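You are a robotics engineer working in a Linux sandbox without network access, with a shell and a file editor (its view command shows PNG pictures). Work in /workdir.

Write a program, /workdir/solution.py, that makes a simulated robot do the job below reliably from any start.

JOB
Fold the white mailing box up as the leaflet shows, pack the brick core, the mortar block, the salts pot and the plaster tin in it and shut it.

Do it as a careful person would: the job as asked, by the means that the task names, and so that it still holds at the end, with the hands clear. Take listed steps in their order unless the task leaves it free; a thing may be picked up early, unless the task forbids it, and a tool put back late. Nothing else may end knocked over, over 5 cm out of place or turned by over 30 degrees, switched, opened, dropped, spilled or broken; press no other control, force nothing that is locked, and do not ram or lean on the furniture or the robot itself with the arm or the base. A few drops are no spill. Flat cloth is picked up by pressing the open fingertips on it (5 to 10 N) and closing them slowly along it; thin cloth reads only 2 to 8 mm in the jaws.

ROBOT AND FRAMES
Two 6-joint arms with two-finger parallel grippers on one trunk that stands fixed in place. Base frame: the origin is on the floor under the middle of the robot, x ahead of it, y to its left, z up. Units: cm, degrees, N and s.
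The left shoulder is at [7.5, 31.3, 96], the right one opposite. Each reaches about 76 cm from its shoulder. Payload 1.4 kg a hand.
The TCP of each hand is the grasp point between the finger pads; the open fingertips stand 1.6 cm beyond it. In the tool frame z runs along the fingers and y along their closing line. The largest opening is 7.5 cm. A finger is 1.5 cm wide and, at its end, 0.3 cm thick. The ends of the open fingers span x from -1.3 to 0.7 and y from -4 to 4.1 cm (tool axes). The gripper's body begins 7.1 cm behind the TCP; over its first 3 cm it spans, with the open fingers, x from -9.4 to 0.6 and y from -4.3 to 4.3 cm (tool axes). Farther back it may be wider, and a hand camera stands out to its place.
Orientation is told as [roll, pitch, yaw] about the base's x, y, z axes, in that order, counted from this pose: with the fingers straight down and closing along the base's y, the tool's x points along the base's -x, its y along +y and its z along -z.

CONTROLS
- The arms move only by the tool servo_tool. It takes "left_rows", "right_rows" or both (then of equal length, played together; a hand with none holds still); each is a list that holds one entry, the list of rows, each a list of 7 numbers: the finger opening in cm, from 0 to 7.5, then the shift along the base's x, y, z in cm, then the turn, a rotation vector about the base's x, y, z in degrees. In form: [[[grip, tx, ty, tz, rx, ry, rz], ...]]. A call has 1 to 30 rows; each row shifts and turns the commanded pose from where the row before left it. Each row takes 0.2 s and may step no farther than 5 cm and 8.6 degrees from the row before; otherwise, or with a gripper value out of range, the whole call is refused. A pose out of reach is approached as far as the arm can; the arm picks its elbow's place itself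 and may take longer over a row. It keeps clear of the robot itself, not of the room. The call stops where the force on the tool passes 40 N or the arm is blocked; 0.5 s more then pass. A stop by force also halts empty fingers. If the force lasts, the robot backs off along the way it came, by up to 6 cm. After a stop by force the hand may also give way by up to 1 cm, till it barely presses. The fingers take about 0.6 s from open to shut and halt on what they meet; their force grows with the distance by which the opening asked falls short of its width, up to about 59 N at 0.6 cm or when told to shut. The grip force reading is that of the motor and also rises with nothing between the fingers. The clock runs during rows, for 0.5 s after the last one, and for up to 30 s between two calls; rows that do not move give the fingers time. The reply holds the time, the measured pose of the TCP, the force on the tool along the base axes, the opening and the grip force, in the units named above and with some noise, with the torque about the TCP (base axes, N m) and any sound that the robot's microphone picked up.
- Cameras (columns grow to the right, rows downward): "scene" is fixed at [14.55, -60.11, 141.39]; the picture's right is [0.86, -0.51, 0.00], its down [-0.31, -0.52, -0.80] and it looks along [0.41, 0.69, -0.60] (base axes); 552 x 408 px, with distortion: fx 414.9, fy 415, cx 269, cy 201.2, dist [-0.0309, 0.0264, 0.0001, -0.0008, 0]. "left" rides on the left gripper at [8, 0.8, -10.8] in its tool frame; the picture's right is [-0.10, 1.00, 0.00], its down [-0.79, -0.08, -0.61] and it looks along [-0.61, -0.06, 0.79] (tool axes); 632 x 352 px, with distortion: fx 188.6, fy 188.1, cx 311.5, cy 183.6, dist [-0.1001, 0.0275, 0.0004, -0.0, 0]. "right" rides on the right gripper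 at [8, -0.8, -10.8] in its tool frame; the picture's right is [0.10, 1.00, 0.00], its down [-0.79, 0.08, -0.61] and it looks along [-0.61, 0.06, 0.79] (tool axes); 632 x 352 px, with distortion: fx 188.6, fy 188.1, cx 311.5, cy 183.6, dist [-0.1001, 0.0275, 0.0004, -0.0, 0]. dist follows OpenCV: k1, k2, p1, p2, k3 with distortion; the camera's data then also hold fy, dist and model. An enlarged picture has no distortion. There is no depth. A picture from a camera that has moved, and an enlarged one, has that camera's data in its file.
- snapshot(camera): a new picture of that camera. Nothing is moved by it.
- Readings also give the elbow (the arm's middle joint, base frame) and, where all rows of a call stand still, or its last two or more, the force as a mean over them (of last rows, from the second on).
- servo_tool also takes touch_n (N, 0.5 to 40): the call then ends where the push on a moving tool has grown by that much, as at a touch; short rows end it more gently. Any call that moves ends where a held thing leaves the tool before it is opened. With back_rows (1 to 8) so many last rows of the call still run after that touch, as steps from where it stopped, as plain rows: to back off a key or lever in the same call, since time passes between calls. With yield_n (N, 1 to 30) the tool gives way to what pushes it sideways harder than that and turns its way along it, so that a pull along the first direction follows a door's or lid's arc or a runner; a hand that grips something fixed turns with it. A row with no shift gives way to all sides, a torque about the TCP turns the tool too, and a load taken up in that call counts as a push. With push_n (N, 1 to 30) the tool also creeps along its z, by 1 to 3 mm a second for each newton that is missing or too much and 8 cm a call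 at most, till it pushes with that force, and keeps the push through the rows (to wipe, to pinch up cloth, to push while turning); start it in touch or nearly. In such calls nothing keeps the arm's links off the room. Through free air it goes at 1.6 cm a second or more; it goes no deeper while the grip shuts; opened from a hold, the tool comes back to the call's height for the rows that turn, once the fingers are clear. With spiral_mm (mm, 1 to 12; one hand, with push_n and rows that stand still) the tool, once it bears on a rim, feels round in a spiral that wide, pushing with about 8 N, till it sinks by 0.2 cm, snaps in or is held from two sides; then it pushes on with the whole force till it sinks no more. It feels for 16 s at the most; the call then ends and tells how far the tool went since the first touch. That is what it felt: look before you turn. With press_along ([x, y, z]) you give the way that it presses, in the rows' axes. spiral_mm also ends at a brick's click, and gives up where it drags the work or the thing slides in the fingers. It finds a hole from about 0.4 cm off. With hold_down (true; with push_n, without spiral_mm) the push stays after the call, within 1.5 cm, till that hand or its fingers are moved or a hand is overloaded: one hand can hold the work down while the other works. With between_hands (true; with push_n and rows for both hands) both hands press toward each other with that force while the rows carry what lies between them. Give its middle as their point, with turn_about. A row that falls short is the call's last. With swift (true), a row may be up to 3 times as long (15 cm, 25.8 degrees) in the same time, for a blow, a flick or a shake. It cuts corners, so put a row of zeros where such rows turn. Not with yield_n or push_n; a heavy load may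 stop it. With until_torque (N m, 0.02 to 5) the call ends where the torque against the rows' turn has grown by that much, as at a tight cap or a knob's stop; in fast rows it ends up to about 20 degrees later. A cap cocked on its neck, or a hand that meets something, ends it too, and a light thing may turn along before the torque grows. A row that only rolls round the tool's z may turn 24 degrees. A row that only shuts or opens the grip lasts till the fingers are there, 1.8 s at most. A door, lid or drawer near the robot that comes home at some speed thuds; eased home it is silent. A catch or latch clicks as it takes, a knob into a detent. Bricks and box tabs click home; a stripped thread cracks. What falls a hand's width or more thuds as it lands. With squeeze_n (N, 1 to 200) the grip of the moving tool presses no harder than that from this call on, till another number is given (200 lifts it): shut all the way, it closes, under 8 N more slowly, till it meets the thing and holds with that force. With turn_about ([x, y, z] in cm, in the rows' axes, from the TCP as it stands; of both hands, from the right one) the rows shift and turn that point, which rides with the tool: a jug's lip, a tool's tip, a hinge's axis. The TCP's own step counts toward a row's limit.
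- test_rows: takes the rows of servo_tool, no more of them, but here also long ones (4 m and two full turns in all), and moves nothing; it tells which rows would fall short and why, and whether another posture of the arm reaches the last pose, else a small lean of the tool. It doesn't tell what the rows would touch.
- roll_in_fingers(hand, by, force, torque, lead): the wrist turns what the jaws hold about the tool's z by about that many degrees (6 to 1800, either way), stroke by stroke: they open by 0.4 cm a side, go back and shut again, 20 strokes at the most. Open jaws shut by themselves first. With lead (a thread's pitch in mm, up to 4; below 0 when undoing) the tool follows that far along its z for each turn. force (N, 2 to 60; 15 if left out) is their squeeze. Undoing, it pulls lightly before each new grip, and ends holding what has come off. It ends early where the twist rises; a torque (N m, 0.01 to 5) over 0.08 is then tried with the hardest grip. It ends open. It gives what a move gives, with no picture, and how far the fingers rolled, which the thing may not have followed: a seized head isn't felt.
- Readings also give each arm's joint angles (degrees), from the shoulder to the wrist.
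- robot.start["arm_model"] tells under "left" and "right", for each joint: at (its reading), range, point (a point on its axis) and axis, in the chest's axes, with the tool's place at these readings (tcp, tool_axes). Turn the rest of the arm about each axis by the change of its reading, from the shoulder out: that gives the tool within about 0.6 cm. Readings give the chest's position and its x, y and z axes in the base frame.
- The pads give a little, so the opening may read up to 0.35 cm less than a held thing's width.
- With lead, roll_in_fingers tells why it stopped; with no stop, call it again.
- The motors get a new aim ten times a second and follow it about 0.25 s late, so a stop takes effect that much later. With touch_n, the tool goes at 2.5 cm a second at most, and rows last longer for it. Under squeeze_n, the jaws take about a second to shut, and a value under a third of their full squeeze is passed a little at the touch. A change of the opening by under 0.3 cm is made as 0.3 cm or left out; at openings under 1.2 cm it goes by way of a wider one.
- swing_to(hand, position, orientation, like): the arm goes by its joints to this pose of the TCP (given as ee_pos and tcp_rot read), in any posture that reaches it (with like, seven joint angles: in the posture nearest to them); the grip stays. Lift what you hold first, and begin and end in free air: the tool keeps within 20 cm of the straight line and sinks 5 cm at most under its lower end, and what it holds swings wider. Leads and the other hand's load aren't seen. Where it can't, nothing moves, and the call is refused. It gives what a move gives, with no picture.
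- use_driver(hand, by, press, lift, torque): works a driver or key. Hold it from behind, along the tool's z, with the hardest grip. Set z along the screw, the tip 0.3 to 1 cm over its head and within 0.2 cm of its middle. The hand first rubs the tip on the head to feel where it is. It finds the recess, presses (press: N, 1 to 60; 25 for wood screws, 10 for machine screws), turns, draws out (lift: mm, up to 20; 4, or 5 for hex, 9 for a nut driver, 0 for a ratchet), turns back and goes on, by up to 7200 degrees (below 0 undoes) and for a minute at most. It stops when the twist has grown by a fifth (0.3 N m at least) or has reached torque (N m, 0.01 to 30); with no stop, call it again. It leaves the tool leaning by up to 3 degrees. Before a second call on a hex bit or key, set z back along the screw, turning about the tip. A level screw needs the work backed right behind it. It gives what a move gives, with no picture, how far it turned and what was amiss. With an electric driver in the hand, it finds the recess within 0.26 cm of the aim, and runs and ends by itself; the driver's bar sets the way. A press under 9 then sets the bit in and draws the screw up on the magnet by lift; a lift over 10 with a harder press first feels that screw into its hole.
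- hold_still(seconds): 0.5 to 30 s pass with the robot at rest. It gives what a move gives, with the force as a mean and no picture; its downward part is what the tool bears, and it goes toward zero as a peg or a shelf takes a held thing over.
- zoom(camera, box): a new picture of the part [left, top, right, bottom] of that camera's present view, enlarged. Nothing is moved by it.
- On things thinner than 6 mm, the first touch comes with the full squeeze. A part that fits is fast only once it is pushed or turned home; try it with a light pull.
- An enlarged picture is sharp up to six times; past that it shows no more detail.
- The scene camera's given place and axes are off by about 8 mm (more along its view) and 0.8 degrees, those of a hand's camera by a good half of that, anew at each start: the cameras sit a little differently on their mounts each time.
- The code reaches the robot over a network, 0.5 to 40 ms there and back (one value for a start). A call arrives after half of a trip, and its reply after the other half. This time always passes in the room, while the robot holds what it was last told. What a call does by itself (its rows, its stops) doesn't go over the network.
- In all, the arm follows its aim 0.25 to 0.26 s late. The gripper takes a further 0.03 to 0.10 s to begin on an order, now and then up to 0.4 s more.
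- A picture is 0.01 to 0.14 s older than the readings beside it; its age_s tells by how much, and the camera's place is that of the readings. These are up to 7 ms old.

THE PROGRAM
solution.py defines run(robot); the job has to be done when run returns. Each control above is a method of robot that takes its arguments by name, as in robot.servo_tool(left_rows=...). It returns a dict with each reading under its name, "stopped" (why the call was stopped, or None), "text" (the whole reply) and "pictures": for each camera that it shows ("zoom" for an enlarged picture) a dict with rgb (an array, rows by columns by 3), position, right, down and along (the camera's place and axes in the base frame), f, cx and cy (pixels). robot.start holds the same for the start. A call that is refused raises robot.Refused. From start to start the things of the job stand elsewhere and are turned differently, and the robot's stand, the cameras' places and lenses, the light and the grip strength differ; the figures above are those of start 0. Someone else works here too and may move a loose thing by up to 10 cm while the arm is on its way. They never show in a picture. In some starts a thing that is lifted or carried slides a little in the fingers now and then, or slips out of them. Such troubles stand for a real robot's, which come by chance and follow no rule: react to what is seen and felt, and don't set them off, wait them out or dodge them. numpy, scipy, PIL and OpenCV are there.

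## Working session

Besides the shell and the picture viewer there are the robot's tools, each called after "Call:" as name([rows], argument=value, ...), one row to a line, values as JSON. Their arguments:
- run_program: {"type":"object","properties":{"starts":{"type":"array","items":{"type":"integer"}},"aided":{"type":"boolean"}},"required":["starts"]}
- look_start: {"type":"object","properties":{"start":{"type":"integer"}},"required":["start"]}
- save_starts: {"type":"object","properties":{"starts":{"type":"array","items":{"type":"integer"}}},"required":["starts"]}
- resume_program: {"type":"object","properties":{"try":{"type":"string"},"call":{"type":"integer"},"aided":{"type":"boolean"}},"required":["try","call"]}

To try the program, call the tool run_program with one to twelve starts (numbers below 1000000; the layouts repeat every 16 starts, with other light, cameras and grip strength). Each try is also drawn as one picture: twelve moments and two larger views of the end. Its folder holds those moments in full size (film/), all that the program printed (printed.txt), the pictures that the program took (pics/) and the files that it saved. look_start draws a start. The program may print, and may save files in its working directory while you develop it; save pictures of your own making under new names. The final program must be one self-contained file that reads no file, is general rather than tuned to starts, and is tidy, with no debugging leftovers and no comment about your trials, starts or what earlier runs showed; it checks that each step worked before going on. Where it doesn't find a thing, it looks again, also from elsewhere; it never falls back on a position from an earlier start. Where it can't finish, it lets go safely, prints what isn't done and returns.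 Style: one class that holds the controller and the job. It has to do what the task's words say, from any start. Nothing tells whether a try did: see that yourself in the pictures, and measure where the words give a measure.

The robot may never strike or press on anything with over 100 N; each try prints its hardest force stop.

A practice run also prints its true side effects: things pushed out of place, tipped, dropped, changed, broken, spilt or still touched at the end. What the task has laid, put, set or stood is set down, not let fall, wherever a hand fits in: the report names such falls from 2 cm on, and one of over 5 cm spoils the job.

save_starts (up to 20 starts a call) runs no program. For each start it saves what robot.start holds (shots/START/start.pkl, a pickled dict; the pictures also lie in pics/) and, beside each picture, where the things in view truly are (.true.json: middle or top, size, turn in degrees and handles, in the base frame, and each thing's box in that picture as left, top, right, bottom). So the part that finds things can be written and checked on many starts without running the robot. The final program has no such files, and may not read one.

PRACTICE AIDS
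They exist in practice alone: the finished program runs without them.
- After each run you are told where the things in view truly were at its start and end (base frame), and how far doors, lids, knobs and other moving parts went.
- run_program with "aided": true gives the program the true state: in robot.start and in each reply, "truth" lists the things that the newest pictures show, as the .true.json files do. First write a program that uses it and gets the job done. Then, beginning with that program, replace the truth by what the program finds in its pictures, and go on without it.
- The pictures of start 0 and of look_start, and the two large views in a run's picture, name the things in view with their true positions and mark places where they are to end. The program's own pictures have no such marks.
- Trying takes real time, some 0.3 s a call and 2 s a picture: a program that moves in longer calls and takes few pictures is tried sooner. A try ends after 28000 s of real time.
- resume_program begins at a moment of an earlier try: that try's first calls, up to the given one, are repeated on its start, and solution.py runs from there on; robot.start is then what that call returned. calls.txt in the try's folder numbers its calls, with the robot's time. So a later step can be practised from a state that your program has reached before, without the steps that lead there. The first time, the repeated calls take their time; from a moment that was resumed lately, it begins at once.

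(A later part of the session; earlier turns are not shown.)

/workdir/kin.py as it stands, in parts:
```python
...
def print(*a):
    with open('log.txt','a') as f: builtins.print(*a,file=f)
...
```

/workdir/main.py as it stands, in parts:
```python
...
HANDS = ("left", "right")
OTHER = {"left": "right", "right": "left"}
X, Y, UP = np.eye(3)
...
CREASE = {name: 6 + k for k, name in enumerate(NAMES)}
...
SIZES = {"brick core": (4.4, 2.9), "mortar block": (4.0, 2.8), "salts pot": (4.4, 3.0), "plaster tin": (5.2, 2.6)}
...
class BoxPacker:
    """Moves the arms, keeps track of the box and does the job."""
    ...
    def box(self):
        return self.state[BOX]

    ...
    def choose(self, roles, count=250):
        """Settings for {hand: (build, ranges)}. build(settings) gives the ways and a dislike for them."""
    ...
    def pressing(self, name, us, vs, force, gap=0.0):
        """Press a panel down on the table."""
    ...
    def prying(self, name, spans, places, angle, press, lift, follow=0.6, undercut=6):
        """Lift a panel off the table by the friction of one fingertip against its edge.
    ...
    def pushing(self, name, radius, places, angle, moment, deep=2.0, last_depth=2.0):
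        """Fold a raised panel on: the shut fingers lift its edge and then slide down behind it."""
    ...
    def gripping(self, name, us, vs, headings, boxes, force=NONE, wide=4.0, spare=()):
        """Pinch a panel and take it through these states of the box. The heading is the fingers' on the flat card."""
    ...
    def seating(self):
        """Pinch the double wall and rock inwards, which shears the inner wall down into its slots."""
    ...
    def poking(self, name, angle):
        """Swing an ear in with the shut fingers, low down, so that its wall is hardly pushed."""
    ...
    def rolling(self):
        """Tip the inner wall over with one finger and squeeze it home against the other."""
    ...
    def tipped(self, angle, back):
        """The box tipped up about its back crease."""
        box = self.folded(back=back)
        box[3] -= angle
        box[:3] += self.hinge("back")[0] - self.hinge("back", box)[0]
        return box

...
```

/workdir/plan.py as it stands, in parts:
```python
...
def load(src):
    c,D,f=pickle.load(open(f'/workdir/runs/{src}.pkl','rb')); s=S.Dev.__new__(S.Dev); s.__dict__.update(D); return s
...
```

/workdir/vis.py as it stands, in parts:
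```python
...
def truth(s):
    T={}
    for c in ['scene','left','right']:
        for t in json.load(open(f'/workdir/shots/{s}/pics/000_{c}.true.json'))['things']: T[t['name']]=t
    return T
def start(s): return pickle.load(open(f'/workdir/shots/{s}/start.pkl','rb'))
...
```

Call:
resume_program(try="052_start12", call=636, aided=true)

```text
start 12: the program ran to its end; ended at 1060 s after 49 calls; force stops 0; side effects: none; picture: runs/059_start12/film.png
truly, at the start (base frame, cm): white mailing box middle [44.7, -0.7, 74.1], turned 23.0 degrees; brick core middle [41.2, 47.7, 75.4], turned -167.0 degrees; white mailing box inside top [44.7, -0.5, 74.3], turned 23.0 degrees; mortar block middle [61.8, 45.7, 75.4], turned 29.0 degrees; salts pot middle [58.8, -26.2, 75.5], turned 160.0 degrees; plaster tin middle [33.2, -27.1, 75.3], turned -158.0 degrees; white mailing box left side middle [32.8, -5.7, 74.1], turned to 0.0 degrees (shut 90.0, open 0.0); white mailing box left front ear middle [36.8, -15.1, 74.1], turned to -0.0 degrees (shut 90.0, open 0.0); white mailing box left back ear middle [28.9, 3.8, 74.1], turned to 0.0 degrees (shut 90.0, open 0.0); white mailing box front wall middle [48.8, -10.3, 74.1], turned to -0.0 degrees (shut 90.0, open 0.0); white mailing box wall top middle [50.0, -13.1, 74.1], turned to -0.0 degrees (shut 90.0, open 0.0); white mailing box left lid wing middle [25.9, 13.8, 74.1], turned to 0.0 degrees (shut 90.0, open 0.0); white mailing box lid middle [36.9, 18.1, 74.1], turned to 0.0 degrees (shut 90.0, open 0.0); white mailing box inner wall middle [51.1, -15.9, 74.1], turned to -0.0 degrees (shut 90.0, open 0.0); white mailing box lid flap middle [33.2, 26.8, 74.1], turned to 0.0 degrees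 (shut 90.0, open 0.0); white mailing box back wall middle [40.7, 9.0, 74.1], turned to -0.0 degrees (shut 90.0, open 0.0)
truly, at the end (base frame, cm): white mailing box wall top middle [41.5, -5.5, 79.7], turned to 88.0 degrees (shut 90.0, open 0.0); white mailing box back wall middle [39.6, 9.4, 76.9], turned to 87.8 degrees (shut 90.0, open 0.0); white mailing box front wall middle [41.6, -5.9, 76.9], turned to 89.5 degrees (shut 90.0, open 0.0); white mailing box inner wall middle [41.5, -5.2, 77.0], turned to 91.2 degrees (shut 90.0, open 0.0); white mailing box lid middle [40.5, 2.4, 79.3], turned to 94.8 degrees (shut 90.0, open 0.0); white mailing box left lid wing middle [30.9, 1.0, 77.2], turned to 88.9 degrees (shut 90.0, open 0.0); white mailing box left side middle [30.5, 0.5, 76.9], turned to 89.9 degrees (shut 90.0, open 0.0); white mailing box right side middle [50.7, 3.0, 76.9], turned to 89.7 degrees (shut 90.0, open 0.0); leaflet middle [78.4, 2.9, 87.3], turned -100.0 degrees
truly, parts that move: white mailing box left side turns from 90 (shut) to 0 (open) degrees: 0 at the start, 0 to 89.9 on the way, 89.9 at the end; white mailing box left front ear turns from 90 (shut) to 0 (open) degrees: -0 at the start, -0 to -0 on the way, -0 at the end; white mailing box left back ear turns from 90 (shut) to 0 (open) degrees: 0 at the start, 0 to 90.1 on the way, 89.5 at the end; white mailing box front wall turns from 90 (shut) to 0 (open) degrees: -0 at the start, -0 to 89.5 on the way, 89.5 at the end; white mailing box wall top turns from 90 (shut) to 0 (open) degrees: -0 at the start, -0 to 88 on the way, 88 at the end; white mailing box left lid wing turns from 90 (shut) to 0 (open) degrees: 0 at the start, 0 to 89.7 on the way, 88.9 at the end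; white mailing box lid turns from 90 (shut) to 0 (open) degrees: 0 at the start, -0.9 to 94.8 on the way, 94.8 at the end; white mailing box inner wall turns from 90 (shut) to 0 (open) degrees: -0 at the start, -0 to 91.2 on the way, 91.2 at the end
```

```bash
cd /workdir; cat runs/059_start12/log.txt | cut -c1-150 | tail -n +12
```

```text
 c660 l z11.9 0.2 0.1 -0.0 F -1.7 -0.6 0.2 | be-=90 lid=25
 c661 l z10.4 0.2 -0.8 0.6 F -1.3 1.6 0.0 | lid=43
 c662 l z9.6 0.1 -0.4 -0.1 F -1.4 2.3 0.4 | 
 c663 l z8.3 0.1 0.0 -0.2 F -1.5 1.9 1.2 | lid=58
 c664 l z6.4 0.2 -0.4 -0.2 F -0.8 1.8 -0.5 g 6.16 | lid=62 at=40.6,1.7,8/0
 c665 r z12.3 -0.2 -0.0 -0.0 F 0.5 0.1 0.2 | 
 c667 l z6.4 0.2 -0.4 -0.2 F -0.7 1.7 -0.5 g 6.16 | 
 c667 r z10.8 -0.3 -0.0 -0.2 F 0.3 -0.2 0.5 | 
 c668 l z6.4 0.2 -0.4 -0.3 F -0.9 2.2 0.3 g 6.16 | flap=73
 c668 r z10.5 -0.2 -0.1 0.2 F 1.0 2.2 0.1 | 
 c669 l z6.4 0.1 -0.3 -0.3 F -1.2 2.3 0.9 g 6.13 | back=88 flap=94
 c669 r z9.9 -0.2 -0.2 0.1 F 1.2 3.8 -1.2 | 
 c670 l z6.4 0.1 -0.2 -0.3 F -1.1 2.1 1.5 g 6.13 | lid=65 flap=109
 c670 r z9.1 0.0 -0.3 -0.1 F 0.9 4.6 -1.3 | 
 c671 l z6.0 0.0 0.1 0.0 F -0.9 -0.2 -1.4 g 6.45 | back=85 lid=71
 c671 r z7.5 0.1 0.1 0.3 F 0.6 3.3 0.1 | 
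 c672 l z5.0 0.1 -0.1 -0.3 F -1.1 1.2 -1.2 g 6.45 | back=87 lid=81 flap=105 at=40.6,1.8,8/0
 c672 r z5.3 -0.0 -0.0 0.1 F 0.2 3.0 -1.2 | 
 c673 l z4.8 0.1 -0.2 -0.3 F -1.1 1.6 -0.5 g 6.45 | lid=84 flap=93 at=40.6,1.7,7/0
 c673 r z7.7 -0.2 -0.2 -0.4 F 0.1 0.3 -0.2 | 
 c674 l z3.8 0.2 -0.2 -0.8 F -1.5 3.2 -0.3 g 6.45 | lid=95 flap=85
 c674 r z8.2 0.1 0.1 -0.0 F -0.2 -0.5 1.0 | 
 c675 l z3.9 0.2 -0.2 -0.8 F -1.6 3.3 1.2 g 6.45 | 
 c675 r z8.2 -0.0 0.1 0.0 F -0.2 -0.5 0.9 | 
 c676 l z4.0 0.1 -0.2 -0.7 F -1.7 3.5 2.8 g 6.45 | 
 c676 r z8.2 0.0 0.0 0.0 F -0.2 -0.2 0.5 | 
 c677 l z4.0 0.2 -0.1 -0.4 F -1.4 2.7 0.4 g 6.45 | 
 c677 r z8.2 0.0 0.0 0.0 F -0.3 -0.2 0.4 | 
 c678 l z4.0 0.1 -0.1 -0.4 F -1.4 2.7 0.5 g 6.45 | 
 c678 r z8.2 0.0 0.0 0.0 F -0.4 -0.3 0.3 | 
 c679 l z4.0 0.1 -0.1 -0.4 F -1.4 2.7 0.5 g 6.45 | 
 c679 r z8.2 -0.1 0.0 0.0 F -0.0 -0.3 0.2 | 
 c680 held -0.0 -0.0 0.1 
 c681 l z10.8 0.3 0.0 -0.7 F -1.3 2.2 3.8 g 6.45 | 
== end call 685 back=88 front=90 inner=91 be-=90 fe-=90 w-=89 s-=90 lid=95 flap=85 be+=90 fe+=90 w+=88 s+=90 top=88 at=40.6,1.7,7/0
```

View /workdir/runs/059_start12/film.png

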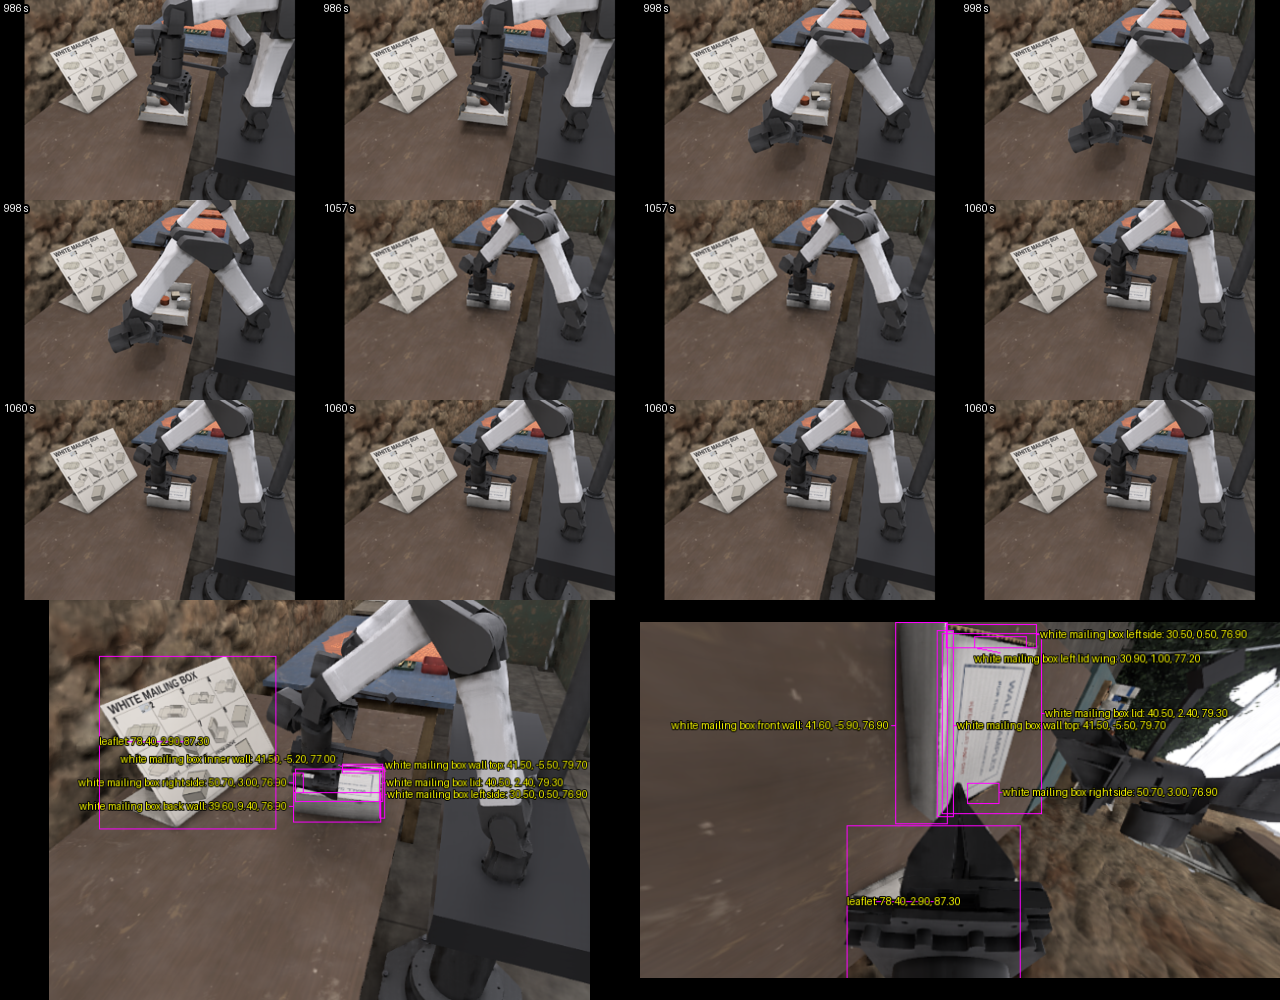

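```bash
cd /workdir
cp -r src src_059; ls runs/059_start12 runs/059_start12/pics | head -40; python3 - <<'E'
import json,glob
for n in range(16):
    T=json.load(open(glob.glob(f'/workdir/shots/{n}/*scene*.true.json')[0]))
    if isinstance(T,dict): T=T['things']
    d={t['name']:t for t in T}
    b=d['white mailing box']
    print(n,[round(x) for x in b['centre'][:2]],round(b['yaw']),{k.split()[0]:[round(x) for x in v['centre'][:2]] for k,v in d.items() if not k.startswith('white')})
E
```

```text
runs/059_start12:
calls.txt
film
film.png
log.txt
pics
printed.txt
rec.pkl
solution.py
state25.pkl

runs/059_start12/pics:
701_right.json
701_right.png
704_scene.json
704_scene.png
705_left.json
705_left.png
706_right.json
706_right.png
749_scene.json
749_scene.png
750_left.json
750_left.png
751_right.json
751_right.pngTraceback (most recent call last):
  File "<stdin>", line 3, in <module>
IndexError: list index out of range
```

```bash
cd /workdir; ls shots/0 shots/0/* pics | head -30; cat lay.py | head -30; cat vis.py; cat t_fit.py | head -40
```

```text
shots/0/start.pkl

pics:

shots/0:
pics
start.pkl

shots/0/pics:
000_left.json
000_left.png
000_left.true.json
000_right.json
000_right.png
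000_right.true.json
000_scene.json
000_scene.png
000_scene.true.json
import numpy as np,cv2,vis
from PIL import Image
H=[(0,-19.1),(3.85,-19.1),(4.1,-19.4),(7.1,-19.4),(7.35,-19.1),(9.55,-19.1),(9.85,-13.3),(10.25,-13.3),(10.25,-7.6),(10.5,-7.6),(10.5,-13.3),(14.4,-13.3),(15.4,-11.3),(15.4,-7.4),(15.62,-7.4),(15.62,7.3),(15.42,7.3),(15.42,11.3),(14.45,13.3),(10.5,13.3),(10.5,7.3),(10.15,7.3),(10.15,13.1),(9.75,13.15),(9.75,13.8),(10.6,14),(11.5,14.55),(12.5,15.65),(13.5,17.15),(14.35,18.95),(14.35,25.05),(9.8,26.85),(9.8,27.5),(9.2,27.55),(8.05,32.25),(0,32.25)]
O=np.array(H+[(-a,b) for a,b in H[::-1]])
ims=[];S=3
for s in range(16):
    T=vis.truth(s);st=vis.start(s)
    im=vis.top(st['pictures']['scene'],5,90,-55,60,S).copy()
    b=T['white mailing box'];a=np.radians(b['yaw']);R=np.array([[np.cos(a),-np.sin(a)],[np.sin(a),np.cos(a)]])
    P=O@R.T+b['centre'][:2]; px=lambda P:np.int32(np.stack([(60-P[...,1])*S,(90-P[...,0])*S],-1))
    cv2.polylines(im,[px(P)],True,(0,255,0),1)
    for n in('brick core','mortar block','salts pot','plaster tin'):
        if n in T: cv2.circle(im,tuple(int(v) for v in px(np.array(T[n]['centre'][:2]))),7,(255,0,0),1)
    for x in(20,40,60): cv2.line(im,(0,(90-x)*S),(12,(90-x)*S),(255,255,0),1)
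    cv2.putText(im,f"{s}: {b['centre'][0]:.0f},{b['centre'][1]:.0f} {b['yaw']:.0f}",(2,14),0,.5,(255,255,0),1)
    ims.append(im)
Image.fromarray(np.vstack([np.hstack(ims[i:i+4]) for i in range(0,16,4)])).save('/tmp/a.png')
import numpy as np, cv2, pickle, json
def project(p,X):
    d=np.asarray(X,float)-p['position']; z=d@np.asarray(p['along']); x=d@np.asarray(p['right'])/z; y=d@np.asarray(p['down'])/z
    if 'dist' in p:
        k1,k2,p1,p2,k3=p['dist']; r2=x*x+y*y; s=1+k1*r2+k2*r2*r2+k3*r2**3
        x,y=x*s+2*p1*x*y+p2*(r2+2*x*x), y*s+p1*(r2+2*y*y)+2*p2*x*y
    uv=np.stack([p['cx']+p['f']*x,p['cy']+p.get('fy',p['f'])*y],-1)
    uv[z<=0]=-1e4
    return uv
def top(p,x0,x1,y0,y1,s,z=74.0):
    xs=np.arange(x1,x0,-1/s); ys=np.arange(y1,y0,-1/s)
    X=np.stack([xs[:,None]+0*ys[None],0*xs[:,None]+ys[None],np.full((len(xs),len(ys)),z)],-1)
    uv=project(p,X).astype(np.float32)
    return cv2.remap(p['rgb'],uv[...,0],uv[...,1],cv2.INTER_LINEAR)
def truth(s):
    T={}
    for c in ['scene','left','right']:
        for t in json.load(open(f'/workdir/shots/{s}/pics/000_{c}.true.json'))['things']: T[t['name']]=t
    return T
def start(s): return pickle.load(open(f'/workdir/shots/{s}/start.pkl','rb'))
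def loadpic(f):
    from PIL import Image
    p=json.load(open(f+'.json'))
    for k in('position','right','down','along','dist'):
        if k in p: p[k]=np.array(p[k],float)
    p['rgb']=np.array(Image.open(f+'.png').convert('RGB')); return p
def plane(p,O,ea,eb,a0,a1,b0,b1,s,grid=2,gam=1):
    A=np.arange(a0,a1,1/s);B=np.arange(b0,b1,1/s)
    X=O+A[None,:,None]*ea+B[:,None,None]*eb
    uv=project(p,X).astype(np.float32)
    im=cv2.remap(p['rgb'],uv[...,0],uv[...,1],cv2.INTER_LINEAR)
    im=(255*(im/255.)**gam).astype(np.uint8)
    if grid:
      for a in range(int(a0),int(a1)):
        if a%grid==0: cv2.line(im,(int((a-a0)*s),0),(int((a-a0)*s),4000),(0,255,0) if a else (255,0,0),1); cv2.putText(im,str(a),(int((a-a0)*s),12),0,.4,(255,255,0))
      for b in range(int(b0),int(b1)):
        if b%grid==0: cv2.line(im,(0,int((b-b0)*s)),(4000,int((b-b0)*s)),(0,255,0) if b else (255,0,0),1); cv2.putText(im,str(b),(0,int((b-b0)*s)),0,.4,(255,255,0))
    return im
import pickle,numpy as np,time,sys
exec(open('src/a_head.py').read()+open('src/b_ctrl.py').read()+open('src/c_see.py').read())
import vis,kin
np.set_printoptions(precision=2,suppress=True,linewidth=220)
q=np.array([20,30,70,40,10,50.]); print(np.abs(tool_pose('left',q)[0]-kin.fk('left',q)[0]).max(),arm_joints('left',*tool_pose('left',q)),len(BALLS),BULK.sum(),len(EDGE_POINTS))
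class R: pass
for s in (4,12,7):
    out,T,sc=pickle.load(open(f'runs/015_start{s}/cal.pkl','rb')); r=R(); r.start=vis.start(s)
    B=BoxPacker(r); B.expect(0,T['centre'][0]+.5,1); B.expect(1,T['centre'][1]-.5,1); B.expect(5,T['yaw']+1,2)
    print(s,T['centre'],T['yaw'])
    P={'left':[],'right':[]}
    for h,c,rd,p in out:
        if p is None: B.reading=rd; continue
        P[h].append(B.prepare(h,p))
    seq=[[B.prepare('scene',sc)]]+[[a] for ab in zip(P['left'],P['right']) for a in ab]
    for i,pics in enumerate(seq):
        t=time.time(); h=pics[0]['camera']
        before=B.true_pose(h,pics[0]['joints'][h])[0] if h!='scene' else 0
        B.state,B.spread,tally=B.fit(pics)
        after=B.true_pose(h,pics[0]['joints'][h])[0] if h!='scene' else np.zeros(3)
        if i<11 or i>24: print(' ',h[0],tally.sum(1),'box',B.box[:6],'dTCP',after-before,round(time.time()-t,2))
    print(B.state[:22],'\n',B.state[22:44],'\n',B.state[44:50],'\n',np.sqrt(np.diag(B.spread))[:22])
```

```bash
cd /workdir; python3 - <<'E'
import vis,numpy as np
for n in range(16):
    d=vis.truth(n); b=d['white mailing box']; st=vis.start(n)
    print(n,[round(x) for x in b['centre'][:2]],round(b['yaw']),{k.split()[0]:[round(x) for x in v['centre'][:2]] for k,v in d.items() if not k.startswith('white')}, d.get('leaflet',{}).get('yaw'), np.round(st['pictures']['scene']['position']).astype(int))
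print(d.get('leaflet'))
E
python3 lay.py
```

```text
0 [47, 8] 15 {'brick': [72, 39], 'mortar': [64, 52], 'salts': [64, -24], 'plaster': [46, -28]} None [ 15 -60 141]
1 [43, -2] 24 {'brick': [46, 30], 'mortar': [51, 42], 'salts': [40, -48], 'plaster': [31, -33]} None [ 15 -73 152]
2 [36, -2] 28 {'brick': [36, 33], 'mortar': [45, 26], 'salts': [28, -32], 'plaster': [47, -45]} None [ 22 -79 147]
3 [50, 3] -29 {'brick': [59, 38], 'mortar': [36, 22], 'salts': [39, -25], 'plaster': [62, -42]} None [  0 121 200]
4 [39, 6] -15 {'brick': [36, 40], 'mortar': [25, 44], 'salts': [56, -30], 'plaster': [38, -29]} None [  11 -104  155]
5 [53, 9] 19 {'brick': [49, 48], 'mortar': [70, 46], 'salts': [68, -27], 'plaster': [53, -28]} None [ 16 109 159]
6 [51, 4] 26 {'brick': [32, 38], 'mortar': [52, 43], 'salts': [41, -32], 'plaster': [66, -31]} None [ -8  92 165]
7 [39, 1] -4 {'brick': [50, 40], 'mortar': [50, 50], 'salts': [42, -36], 'plaster': [36, -26]} None [-60  88 204]
8 [34, -4] -4 {'brick': [30, 45], 'mortar': [29, 33], 'salts': [46, -28], 'plaster': [37, -36]} None [  9 -76 137]
9 [35, -6] 35 {'brick': [31, 33], 'mortar': [54, 33], 'salts': [45, -38], 'plaster': [28, -36]} None [ 13  70 145]
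10 [47, 11] 148 {'brick': [31, 35], 'mortar': [44, 47], 'salts': [48, -23], 'plaster': [31, -33]} None [ 19 -48 168]
11 [45, 6] -24 {'brick': [54, 43], 'mortar': [47, 49], 'salts': [45, -22], 'plaster': [33, -27]} None [ 24  79 151]
12 [45, -1] 23 {'brick': [41, 48], 'mortar': [62, 46], 'salts': [59, -26], 'plaster': [33, -27]} None [ 21  88 134]
13 [40, 9] -14 {'brick': [25, 36], 'mortar': [45, 44], 'salts': [51, -18], 'plaster': [32, -20]} None [ 15   2 176]
14 [50, -4] 22 {'brick': [45, 39], 'mortar': [36, 45], 'salts': [48, -34], 'plaster': [57, -37]} None [  5 -84 186]
15 [44, -9] 31 {'brick': [48, 28], 'mortar': [30, 31], 'salts': [38, -32], 'plaster': [52, -37]} None [-31  54 179]
None
```

View /tmp/a.png

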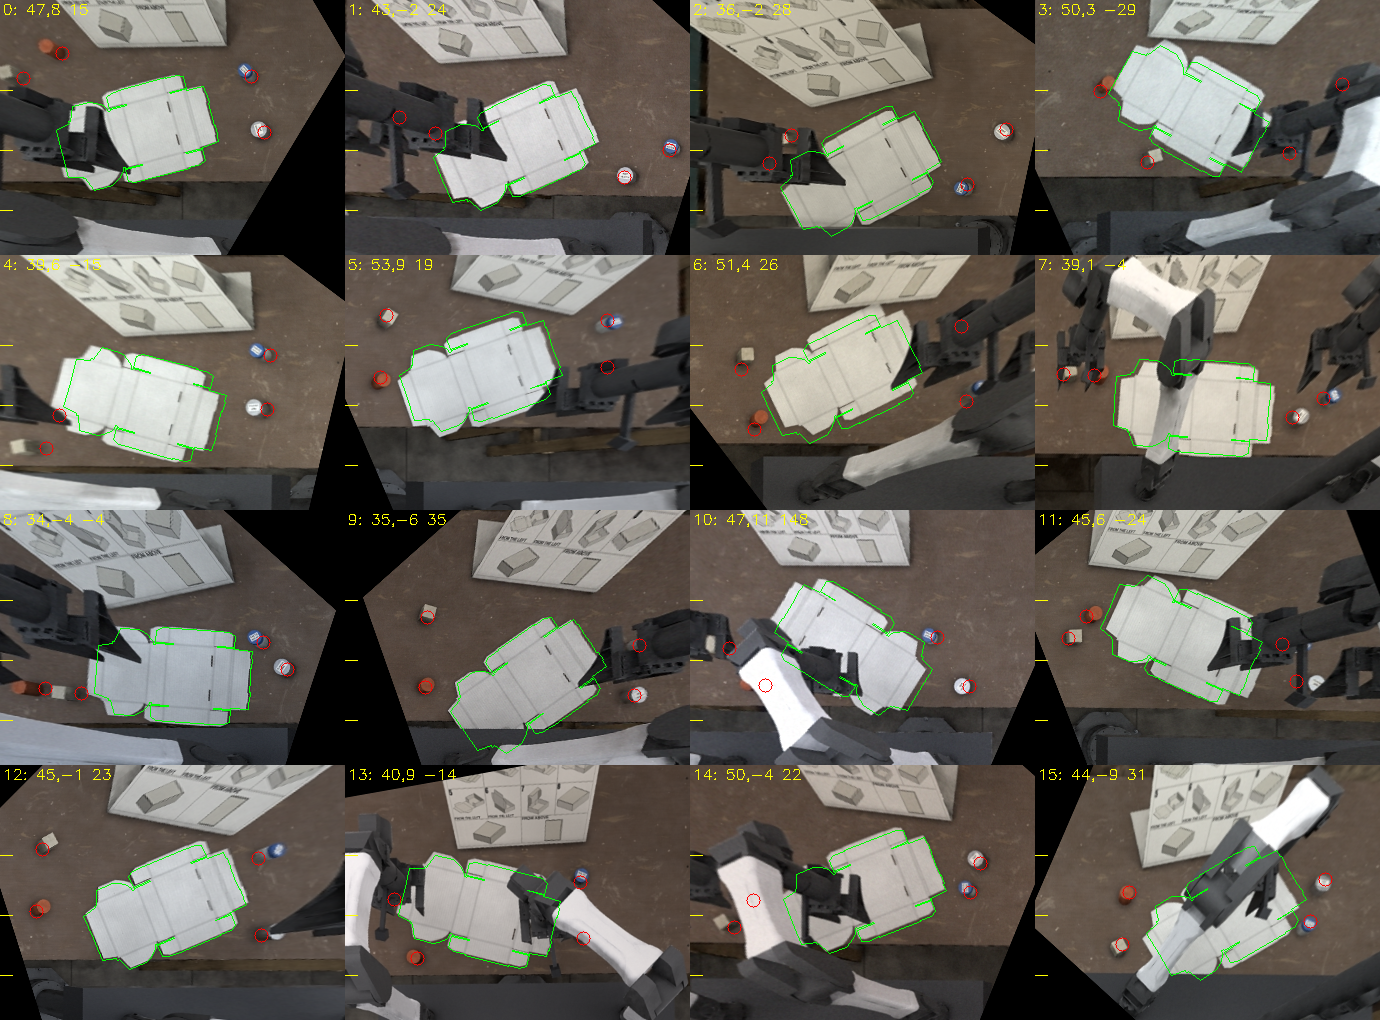

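```bash
cd /workdir; cat fake.py; grep -n "def true_pose" -B22 -A12 src/b_ctrl.py | sed -n 1,60p; nproc; free -g | head -2
```

```text
# offline stand-in: kinematics only, no vision
import sys,os,pickle,numpy as np,importlib.util,time
n=int(sys.argv[1]); os.environ['START']=str(n)
sp=importlib.util.spec_from_file_location('sol','/workdir/solution.py'); S=importlib.util.module_from_spec(sp); sys.modules['sol']=S; sp.loader.exec_module(S)
import vis
class Fake:
    Refused=ValueError
    def __init__(s,n):
        s.start=vis.start(n%16); s.start['truth']=[t for t in vis.truth(n%16).values() if 'now' not in t]; s.t=0
        s.P={h:[np.array(s.start[h+'_ee_pos'],float),S.Rotation.from_euler('xyz',s.start[h+'_tcp_rot'],degrees=True).as_matrix()@S.DOWN,7.5] for h in('left','right')}
    def rep(s):
        d=dict(s.start); d.update(text='',stopped=None,clock=round(s.t,1))
        for h,(p,R,g) in s.P.items(): d[h+'_ee_pos']=list(p); d[h+'_tcp_rot']=list(S.Rotation.from_matrix(R@S.DOWN).as_euler('xyz',degrees=True)); d[h+'_finger_gap']=g
        return d
    def servo_tool(s,**k):
        for h in s.P:
            for r in k.get(h+'_rows',[[]])[0]:
                assert np.linalg.norm(r[1:4])<=5 and np.linalg.norm(r[4:])<=8.6
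                s.P[h][0]=s.P[h][0]+r[1:4]; s.P[h][1]=S.turn(r[4:])@s.P[h][1]; s.P[h][2]=r[0]
        s.t+=.5+.2*max(len(k.get(h+'_rows',[[]])[0]) for h in s.P); return s.rep()
    def hold_still(s,seconds): s.t+=seconds; return s.rep()
    def snapshot(s,**k): return s.rep()
S.Dev.photograph=lambda s,c:None
S.Dev.fit=lambda s,p:(s.state,s.spread,np.ones((2,len(S.NAMES))))
S.Dev.settle=lambda s,*a,**k:None
os.chdir('/tmp'); t=time.time(); S.run(Fake(n)); print('cpu',time.time()-t)
23-
24-    # ------------------------------------------------------------ arm model
25-
26-    def read_pose(self, hand):
27-        R = Rotation.from_euler("xyz", self.reading[hand + "_tcp_rot"], degrees=True).as_matrix()
28-        return np.array(self.reading[hand + "_ee_pos"], float), R @ DOWN
29-
30-    def read_joints(self, hand):
31-        return arm_joints(hand, *self.read_pose(hand))
32-
33-    def joint_error(self, hand, q, errors):
34-        sag = np.zeros(np.broadcast_shapes(q.shape, errors[..., :6].shape))
35-        sag[..., 1:5] = errors[..., 12:16] * own_weight(hand, q)
36-        return errors[..., :6] + sag
37-
38-    def true_links(self, hand, q, errors=None):
39-        """Where the links really are when the joints read q."""
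40-        errors = self.state[ARM[hand]] if errors is None else errors
41-        origins, frames = arm_links(hand, q + self.joint_error(hand, q, errors))[:2]
42-        tilt = turn(errors[..., None, 9:12])
43-        return apply(tilt, origins - MOUNT[hand]) + MOUNT[hand] + errors[..., None, 6:9], tilt @ frames
44-
45:    def true_pose(self, hand, q=None, errors=None):
46-        origins, frames = self.true_links(hand, self.read_joints(hand) if q is None else q, errors)
47-        return origins[..., 3, :], frames[..., 3, :, :]
48-
49-    def joints_for(self, hand, p, R, force=NONE):
50-        """The readings at which the tool truly has this pose, and the aim that adds the force."""
51-        errors = self.state[ARM[hand]]
52-        untilt = turn(-errors[9:12])
53-        q = arm_joints(hand, apply(untilt, p - errors[6:9] - MOUNT[hand]) + MOUNT[hand], untilt @ R)
54-        load = joint_load(hand, q, force)
55-        q = q - self.joint_error(hand, q - errors[:6], errors) + LINK_GIVE * load
56-        return q, q + SERVO_GIVE * load
57-
2
               total        used        free      shared  buff/cache   available
Mem:               3           0           3           0           0           3
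```

```bash
cd /workdir; cat > study.py <<'E'
"""study.py which x,y,yaw ... : planner costs of the early steps at these poses"""
import sys,os; os.environ['OMP_NUM_THREADS']='1'; os.environ['OPENBLAS_NUM_THREADS']='1'
import numpy as np,time,vis
from main import *
class R: start=vis.start(0)
def best(s,work,hold=None):
    o=[(s.choose({h:work,**({OTHER[h]:hold} if hold else {})},count=160)[0],h[0]) for h in HANDS]; c,h=min(o); return f'{c:4.1f}{h}'
def setb(s,**k):
    for n,v in k.items(): s.box[CREASE[n]]=v
def early(s):
    out=[]
    for tag in (s.near,s.far):
        side,g='side'+tag,int(tag+'1'); hold=s.pressing("base", sorted((-1*g,-5.5*g)),(-3.5,3.5),26,6)
        out.append(best(s,s.prying(side,[5.47],(-4,4),50,8.7,4),hold)); setb(s,**{side:24})
        out.append(best(s,s.pushing(side,5.47,(-5,5),151,18,2.0,0.9),hold)); setb(s,**{side:89,'front ear'+tag:-22,'back ear'+tag:-22})
    out.append('|')
    for e in ('front ear'+s.near,'front ear'+s.far,'back ear'+s.near,'back ear'+s.far):
        out.append(best(s,s.poking(e,152),s.pressing("base",(-6,6),(-6,6),15,6))); setb(s,**{e:88})
    out.append('|')
    out.append(best(s,s.prying("front",[5.48,0.63,5.32],(-2,2),33,6,2.5,0.7),s.pressing("base",(-2,2),(-2,3),22,6))); setb(s,front=13)
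    out.append(best(s,s.pushing("front",11.43,(-2,2),100,26,4.5,4.5),s.pressing("base",(-2,2),(0,4),19,6))); setb(s,front=52,top=3,inner=3)
    out.append(best(s,s.rolling(),s.pressing("base",(-3,3),(2,5),19,6))); setb(s,front=90,top=90,inner=90)
    out.append(best(s,s.seating()))
    boxes=[s.tipped(t,t) for t in np.linspace(0,75,9)]
    out.append(best(s,s.gripping("front",(-4,4),(-10.2,-10.2),(55,125),boxes,-2*UP,spare=("top","inner"))))
    return out
for a in sys.argv[1:]:
    s=BoxPacker(R); t=time.time()
    if ',' in a: x,y,yaw=map(float,a.split(','))
    else:
        T=vis.truth(int(a)); b=T['white mailing box']; x,y,yaw=*b['centre'][:2],b['yaw']; s.things={n:np.array(T[n]['centre']) for n in SIZES}
    s.box[[0,1,5]]=x,y,yaw; s.leaflet=x+22
    print(a.rjust(2),f'{x:3.0f}{y:4.0f}{yaw:4.0f} :',*early(s),f'{time.time()-t:.0f}s',flush=True)
E
(python3 study.py 0 1 2 3 4 5 6 7 > /tmp/s1.txt &  python3 study.py 8 9 10 11 12 13 14 15 > /tmp/s2.txt; wait); cat /tmp/s1.txt /tmp/s2.txt
```

```text
 0  47   8  15 :  2.1r  1.7r  6.6l  5.0l |  2.5r  7.8r  2.9l  2.0l |  3.2r  3.1r  2.7r  0.3l  0.2l 27s
 1  43  -2  24 :  1.8r  1.8r  3.2l  2.3l |  1.5r  7.9r  3.8l  3.3l |  3.6r  3.2r  3.7r  0.1r  0.8l 28s
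 2  36  -2  28 :  1.1r  2.5r  1.5l  1.3l |  1.0r  6.1r 10.5r  3.8l |  3.6r  3.0r  3.6r  0.1r  0.8l 28s
 3  50   3 -29 :  9.4l  5.4r  5.2r  2.8r |  4.1r  3.2r  2.1l  9.5l |  3.9r  3.9r  3.6r  0.2l  0.6l 29s
 4  39   6 -15 :  1.9l  4.7l  1.7r  1.9r |  5.4r  3.0r  1.4l  5.4l |  3.0r  3.2r  2.6r  0.1l  0.2l 30s
 5  53   9  19 :  6.4r  4.0r 27.7l 16.3l |  1.6r 22.7r  3.9l  3.1l |  3.9r  3.6r  5.0r  1.3l  0.4l 28s
 6  51   4  26 :  6.0r  4.3r 23.9l  7.1l |  1.8r 10.1r  3.4l  2.9l |  5.3r  3.8r  4.4r  0.6r  2.3l 27s
 7  39   1  -4 :  3.2l  3.6r  4.5r  3.1l |  4.1r  3.1r  2.0l  6.1l |  3.6r  3.3r  3.2r  0.1l  0.1l 27s
 8  34  -4  -4 :  7.0l  9.0r  5.2r  2.3l |  8.2r  3.0r  5.8l  4.0l |  2.2r  3.0r  4.4r  0.1r  0.2l 26s
 9  35  -6  35 :  1.4r  1.9r  1.2l  0.9l |  1.8r  7.7r 11.5r  3.9l |  4.8r  3.5r  4.3r  0.1r 19.7l 27s
10  47  11 148 :  6.8r  4.4r  1.7r  1.5r |  1.6l  8.0l  3.3r  3.0r |  6.0l  4.7l  6.7l  0.1l  0.6l 29s
11  45   6 -24 :  2.9r  2.6r  2.3r  1.7r |  4.1r  2.8r  1.8l  9.0l |  2.8r  3.7r  2.9r  0.1l  0.4l 27s
12  45  -1  23 :  2.1r  2.0r  2.4l  2.4l |  1.6r  8.8r  3.2l  3.1l |  3.8r  3.5r  3.4r  0.1r  0.6l 28s
13  40   9 -14 :  3.8r  3.4l  3.2r  2.5r |  5.2r  3.1r  1.5l  5.9l |  2.4r  3.1r  2.6r  0.1l  0.3l 28s
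14  50  -4  22 :  7.6r  7.5r 22.1l  4.8l |  1.5r  8.8r  3.0l  3.8l |  5.9r  4.5r  5.4r  0.2r 23.3l 28s
15  44  -9  31 :  3.6l  4.1l  1.6l  1.1l |  1.5r  6.0r  4.7l  3.8l |  5.3r  3.8r  3.8r  0.1r  1.4r 27s
```

```bash
cd /workdir; A=""; B=""; for x in 38 42 46; do for y in -6 0 6; do A="$A $x,$y,-12 $x,$y,0"; B="$B $x,$y,12 $x,$y,24"; done; done; (python3 study.py $A > /tmp/s1.txt &  python3 study.py $B > /tmp/s2.txt; wait); cat /tmp/s1.txt /tmp/s2.txt | cut -d' ' -f2- | sort -k1,1n -k2,2n -k3,3n
```

```text
 38  -6 -12 :  2.9l  3.4l  4.3r  3.9r |  6.9r  2.6r  1.9l  5.5l |  3.4r  3.2r  4.4r  0.1r  0.2l 24s
 38  -6   0 :  6.1l  5.2r  3.7l  3.0l |  2.8r  3.4r  3.4l  3.3l |  3.8r  3.0r  2.6r  0.1r  0.2l 25s
 38  -6  12 :  2.3r  3.4r  1.7l  3.0l |  1.3r  5.0r  7.4l  3.1l |  3.8r  3.0r  2.9r  0.1r  0.4l 24s
 38  -6  24 :  1.7r  2.5r  1.4l  1.5l |  1.9r  6.3r  8.2l  3.5l |  4.0r  3.3r  3.8r  0.1r 17.3l 24s
 38   0 -12 :  2.1l  5.1l  3.4r  3.6r |  6.5r  2.8r  1.6l  5.0l |  3.4r  3.1r  3.3r  0.1l  0.2l 25s
 38   0   0 :  5.2l  4.4l  5.5l  2.8l |  3.3r  3.3r  3.3l  4.0l |  2.8r  2.9r  4.0r  0.1l  0.1l 23s
 38   0  12 :  1.9r  2.2r  3.2l  3.7l |  1.8r  6.7r  7.7l  2.4l |  3.1r  2.8r  3.6r  0.1r  0.1l 24s
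 38   0  24 :  1.2r  1.9r  1.6l  1.4l |  1.7r  6.1r  9.3l  3.5l |  2.9r  3.0r  2.9r  0.1r  0.2l 23s
 38   6 -12 :  2.1l  6.3l  1.9r  2.2r |  6.3r  2.8r  1.6l  5.9l |  4.1r  3.1r  2.8r  0.1l  0.2l 22s
 38   6   0 :  5.1r  4.9r  4.2r  3.9r |  3.8r  2.9r  3.0l  3.5l |  3.4r  3.1r  2.6r  0.1l  0.2l 22s
 38   6  12 :  3.4r  1.9r  3.5l  3.7l |  2.0r  4.3r  7.0l  1.9l |  2.7r  2.9r  3.0r  0.1l  0.1l 22s
 38   6  24 :  1.1r  1.5r  3.8l  1.9l |  1.1r  6.0r  8.8l  2.7l |  3.2r  2.8r  3.0r  0.1l  0.2l 21s
 42  -6 -12 :  2.2l  2.0l  3.7r  4.2r |  3.2r  2.3r  1.9l  5.9l |  3.8r  3.4r  4.3r  0.1r  0.3l 22s
 42  -6   0 :  2.5l  2.2l  9.5r  5.2r |  1.9r  3.5r  3.1l  4.5l |  4.6r  3.3r  2.7r  0.1r  0.4l 24s
 42  -6  12 :  2.6l  3.5l  2.3l  4.5l |  1.7r  8.8r  3.7l  2.0l |  3.8r  3.2r  3.1r  0.1r  0.8l 22s
 42  -6  24 :  2.5r  2.5r  2.0l  1.7l |  1.5r  6.6r  5.5l  2.8l |  4.0r  3.3r  4.2r  0.1r 21.4l 23s
 42   0 -12 :  1.7l  2.1l  3.6r  3.5r |  4.0r  2.9r  1.5l  5.4l |  4.0r  3.1r  3.6r  0.2l  0.2l 25s
 42   0   0 :  3.1r  2.6r  8.7l  3.4l |  2.2r  3.1r  2.2l  4.2l |  2.8r  3.1r  3.3r  0.2r  0.2l 23s
 42   0  12 :  1.9r  2.0r  2.2l  2.8l |  1.8r  4.8r  3.2l  2.6l |  2.8r  2.9r  2.6r  0.1r  0.2l 23s
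 42   0  24 :  1.6r  1.3r  3.1l  1.4l |  1.5r  6.9r  5.6l  3.8l |  3.7r  3.1r  2.3r  0.1r  0.3l 22s
 42   6 -12 :  2.7l  2.3r  1.8r  3.1r |  3.0r  3.1r  1.4l  6.5l |  4.3r  3.0r  3.0r  0.1l  0.2l 23s
 42   6   0 :  3.6r  2.0r  9.3l  4.2l |  2.4r  3.4r  1.7l  3.7l |  3.4r  3.1r  3.4r  0.1l  0.2l 23s
 42   6  12 :  2.4r  1.4r  4.2l  3.5l |  2.0r  5.4r  3.9l  2.8l |  3.6r  2.9r  2.5r  0.1l  0.1l 22s
 42   6  24 :  1.2r  1.0r  2.7l  1.9l |  1.4r  8.3r  5.9l  2.5l |  2.5r  2.9r  2.6r  0.2l  0.1l 23s
 46  -6 -12 :  2.1l  2.1l  4.7r  5.3r |  2.5r  1.9r  1.7l  8.3l |  7.1r  3.4r  4.3r  0.3r  0.4l 25s
 46  -6   0 :  4.5l  2.4l 27.4r 11.0r |  2.0r  3.7r  2.3l  4.4l |  6.0r  3.3r  3.6r  0.2r  0.6l 25s
 46  -6  12 :  4.9l  3.1l 19.4l  5.5l |  1.5r  6.3r  2.9l  3.5l |  5.1r  3.6r  4.6r  0.1r  4.9l 23s
 46  -6  24 :  3.8l  4.2l  2.3l  2.5l |  1.5r  8.5r  3.1l  3.4l |  4.4r  3.5r  3.2r  0.1r 25.8l 24s
 46   0 -12 :  3.1l  2.7l 10.5r  4.2r |  3.9r  2.3r  1.6l  7.3l |  4.3r  3.4r  2.9r  0.4l  0.2l 25s
 46   0   0 :  5.7l  3.3r 26.4l  7.9r |  2.4r  4.6r  2.4l  4.2l |  3.7r  3.2r  2.9r  0.4r  0.2l 24s
 46   0  12 :  2.6r  2.5r  8.0l  9.5l |  1.4r  6.6r  3.2l  3.5l |  3.9r  3.1r  3.2r  0.2r  0.4l 25s
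 46   0  24 :  2.5r  1.9r  4.0l  3.0l |  1.5r  8.1r  3.0l  3.3l |  3.5r  3.3r  3.6r  0.2r  0.8l 24s
 46   6 -12 :  4.7r  2.3r 19.2r  3.8r |  3.1r  2.9r  1.8l  7.8l |  5.6r  3.2r  3.5r  0.1l  0.2l 25s
 46   6   0 :  5.6r  1.5r 26.7l 11.9l |  2.2r  4.4r  2.1l  5.9l |  3.3r  3.1r  2.6r  0.2l  0.2l 25s
 46   6  12 :  2.5r  1.6r  5.3l 10.2l |  2.0r  6.6r  2.7l  2.1l |  2.7r  2.9r  2.7r  0.3l  0.2l 25s
 46   6  24 :  1.5r  1.7r  4.4l  4.8l |  1.9r  7.6r  3.8l  2.9l |  3.0r  3.3r  2.6r  0.4r  0.2l 25s
```

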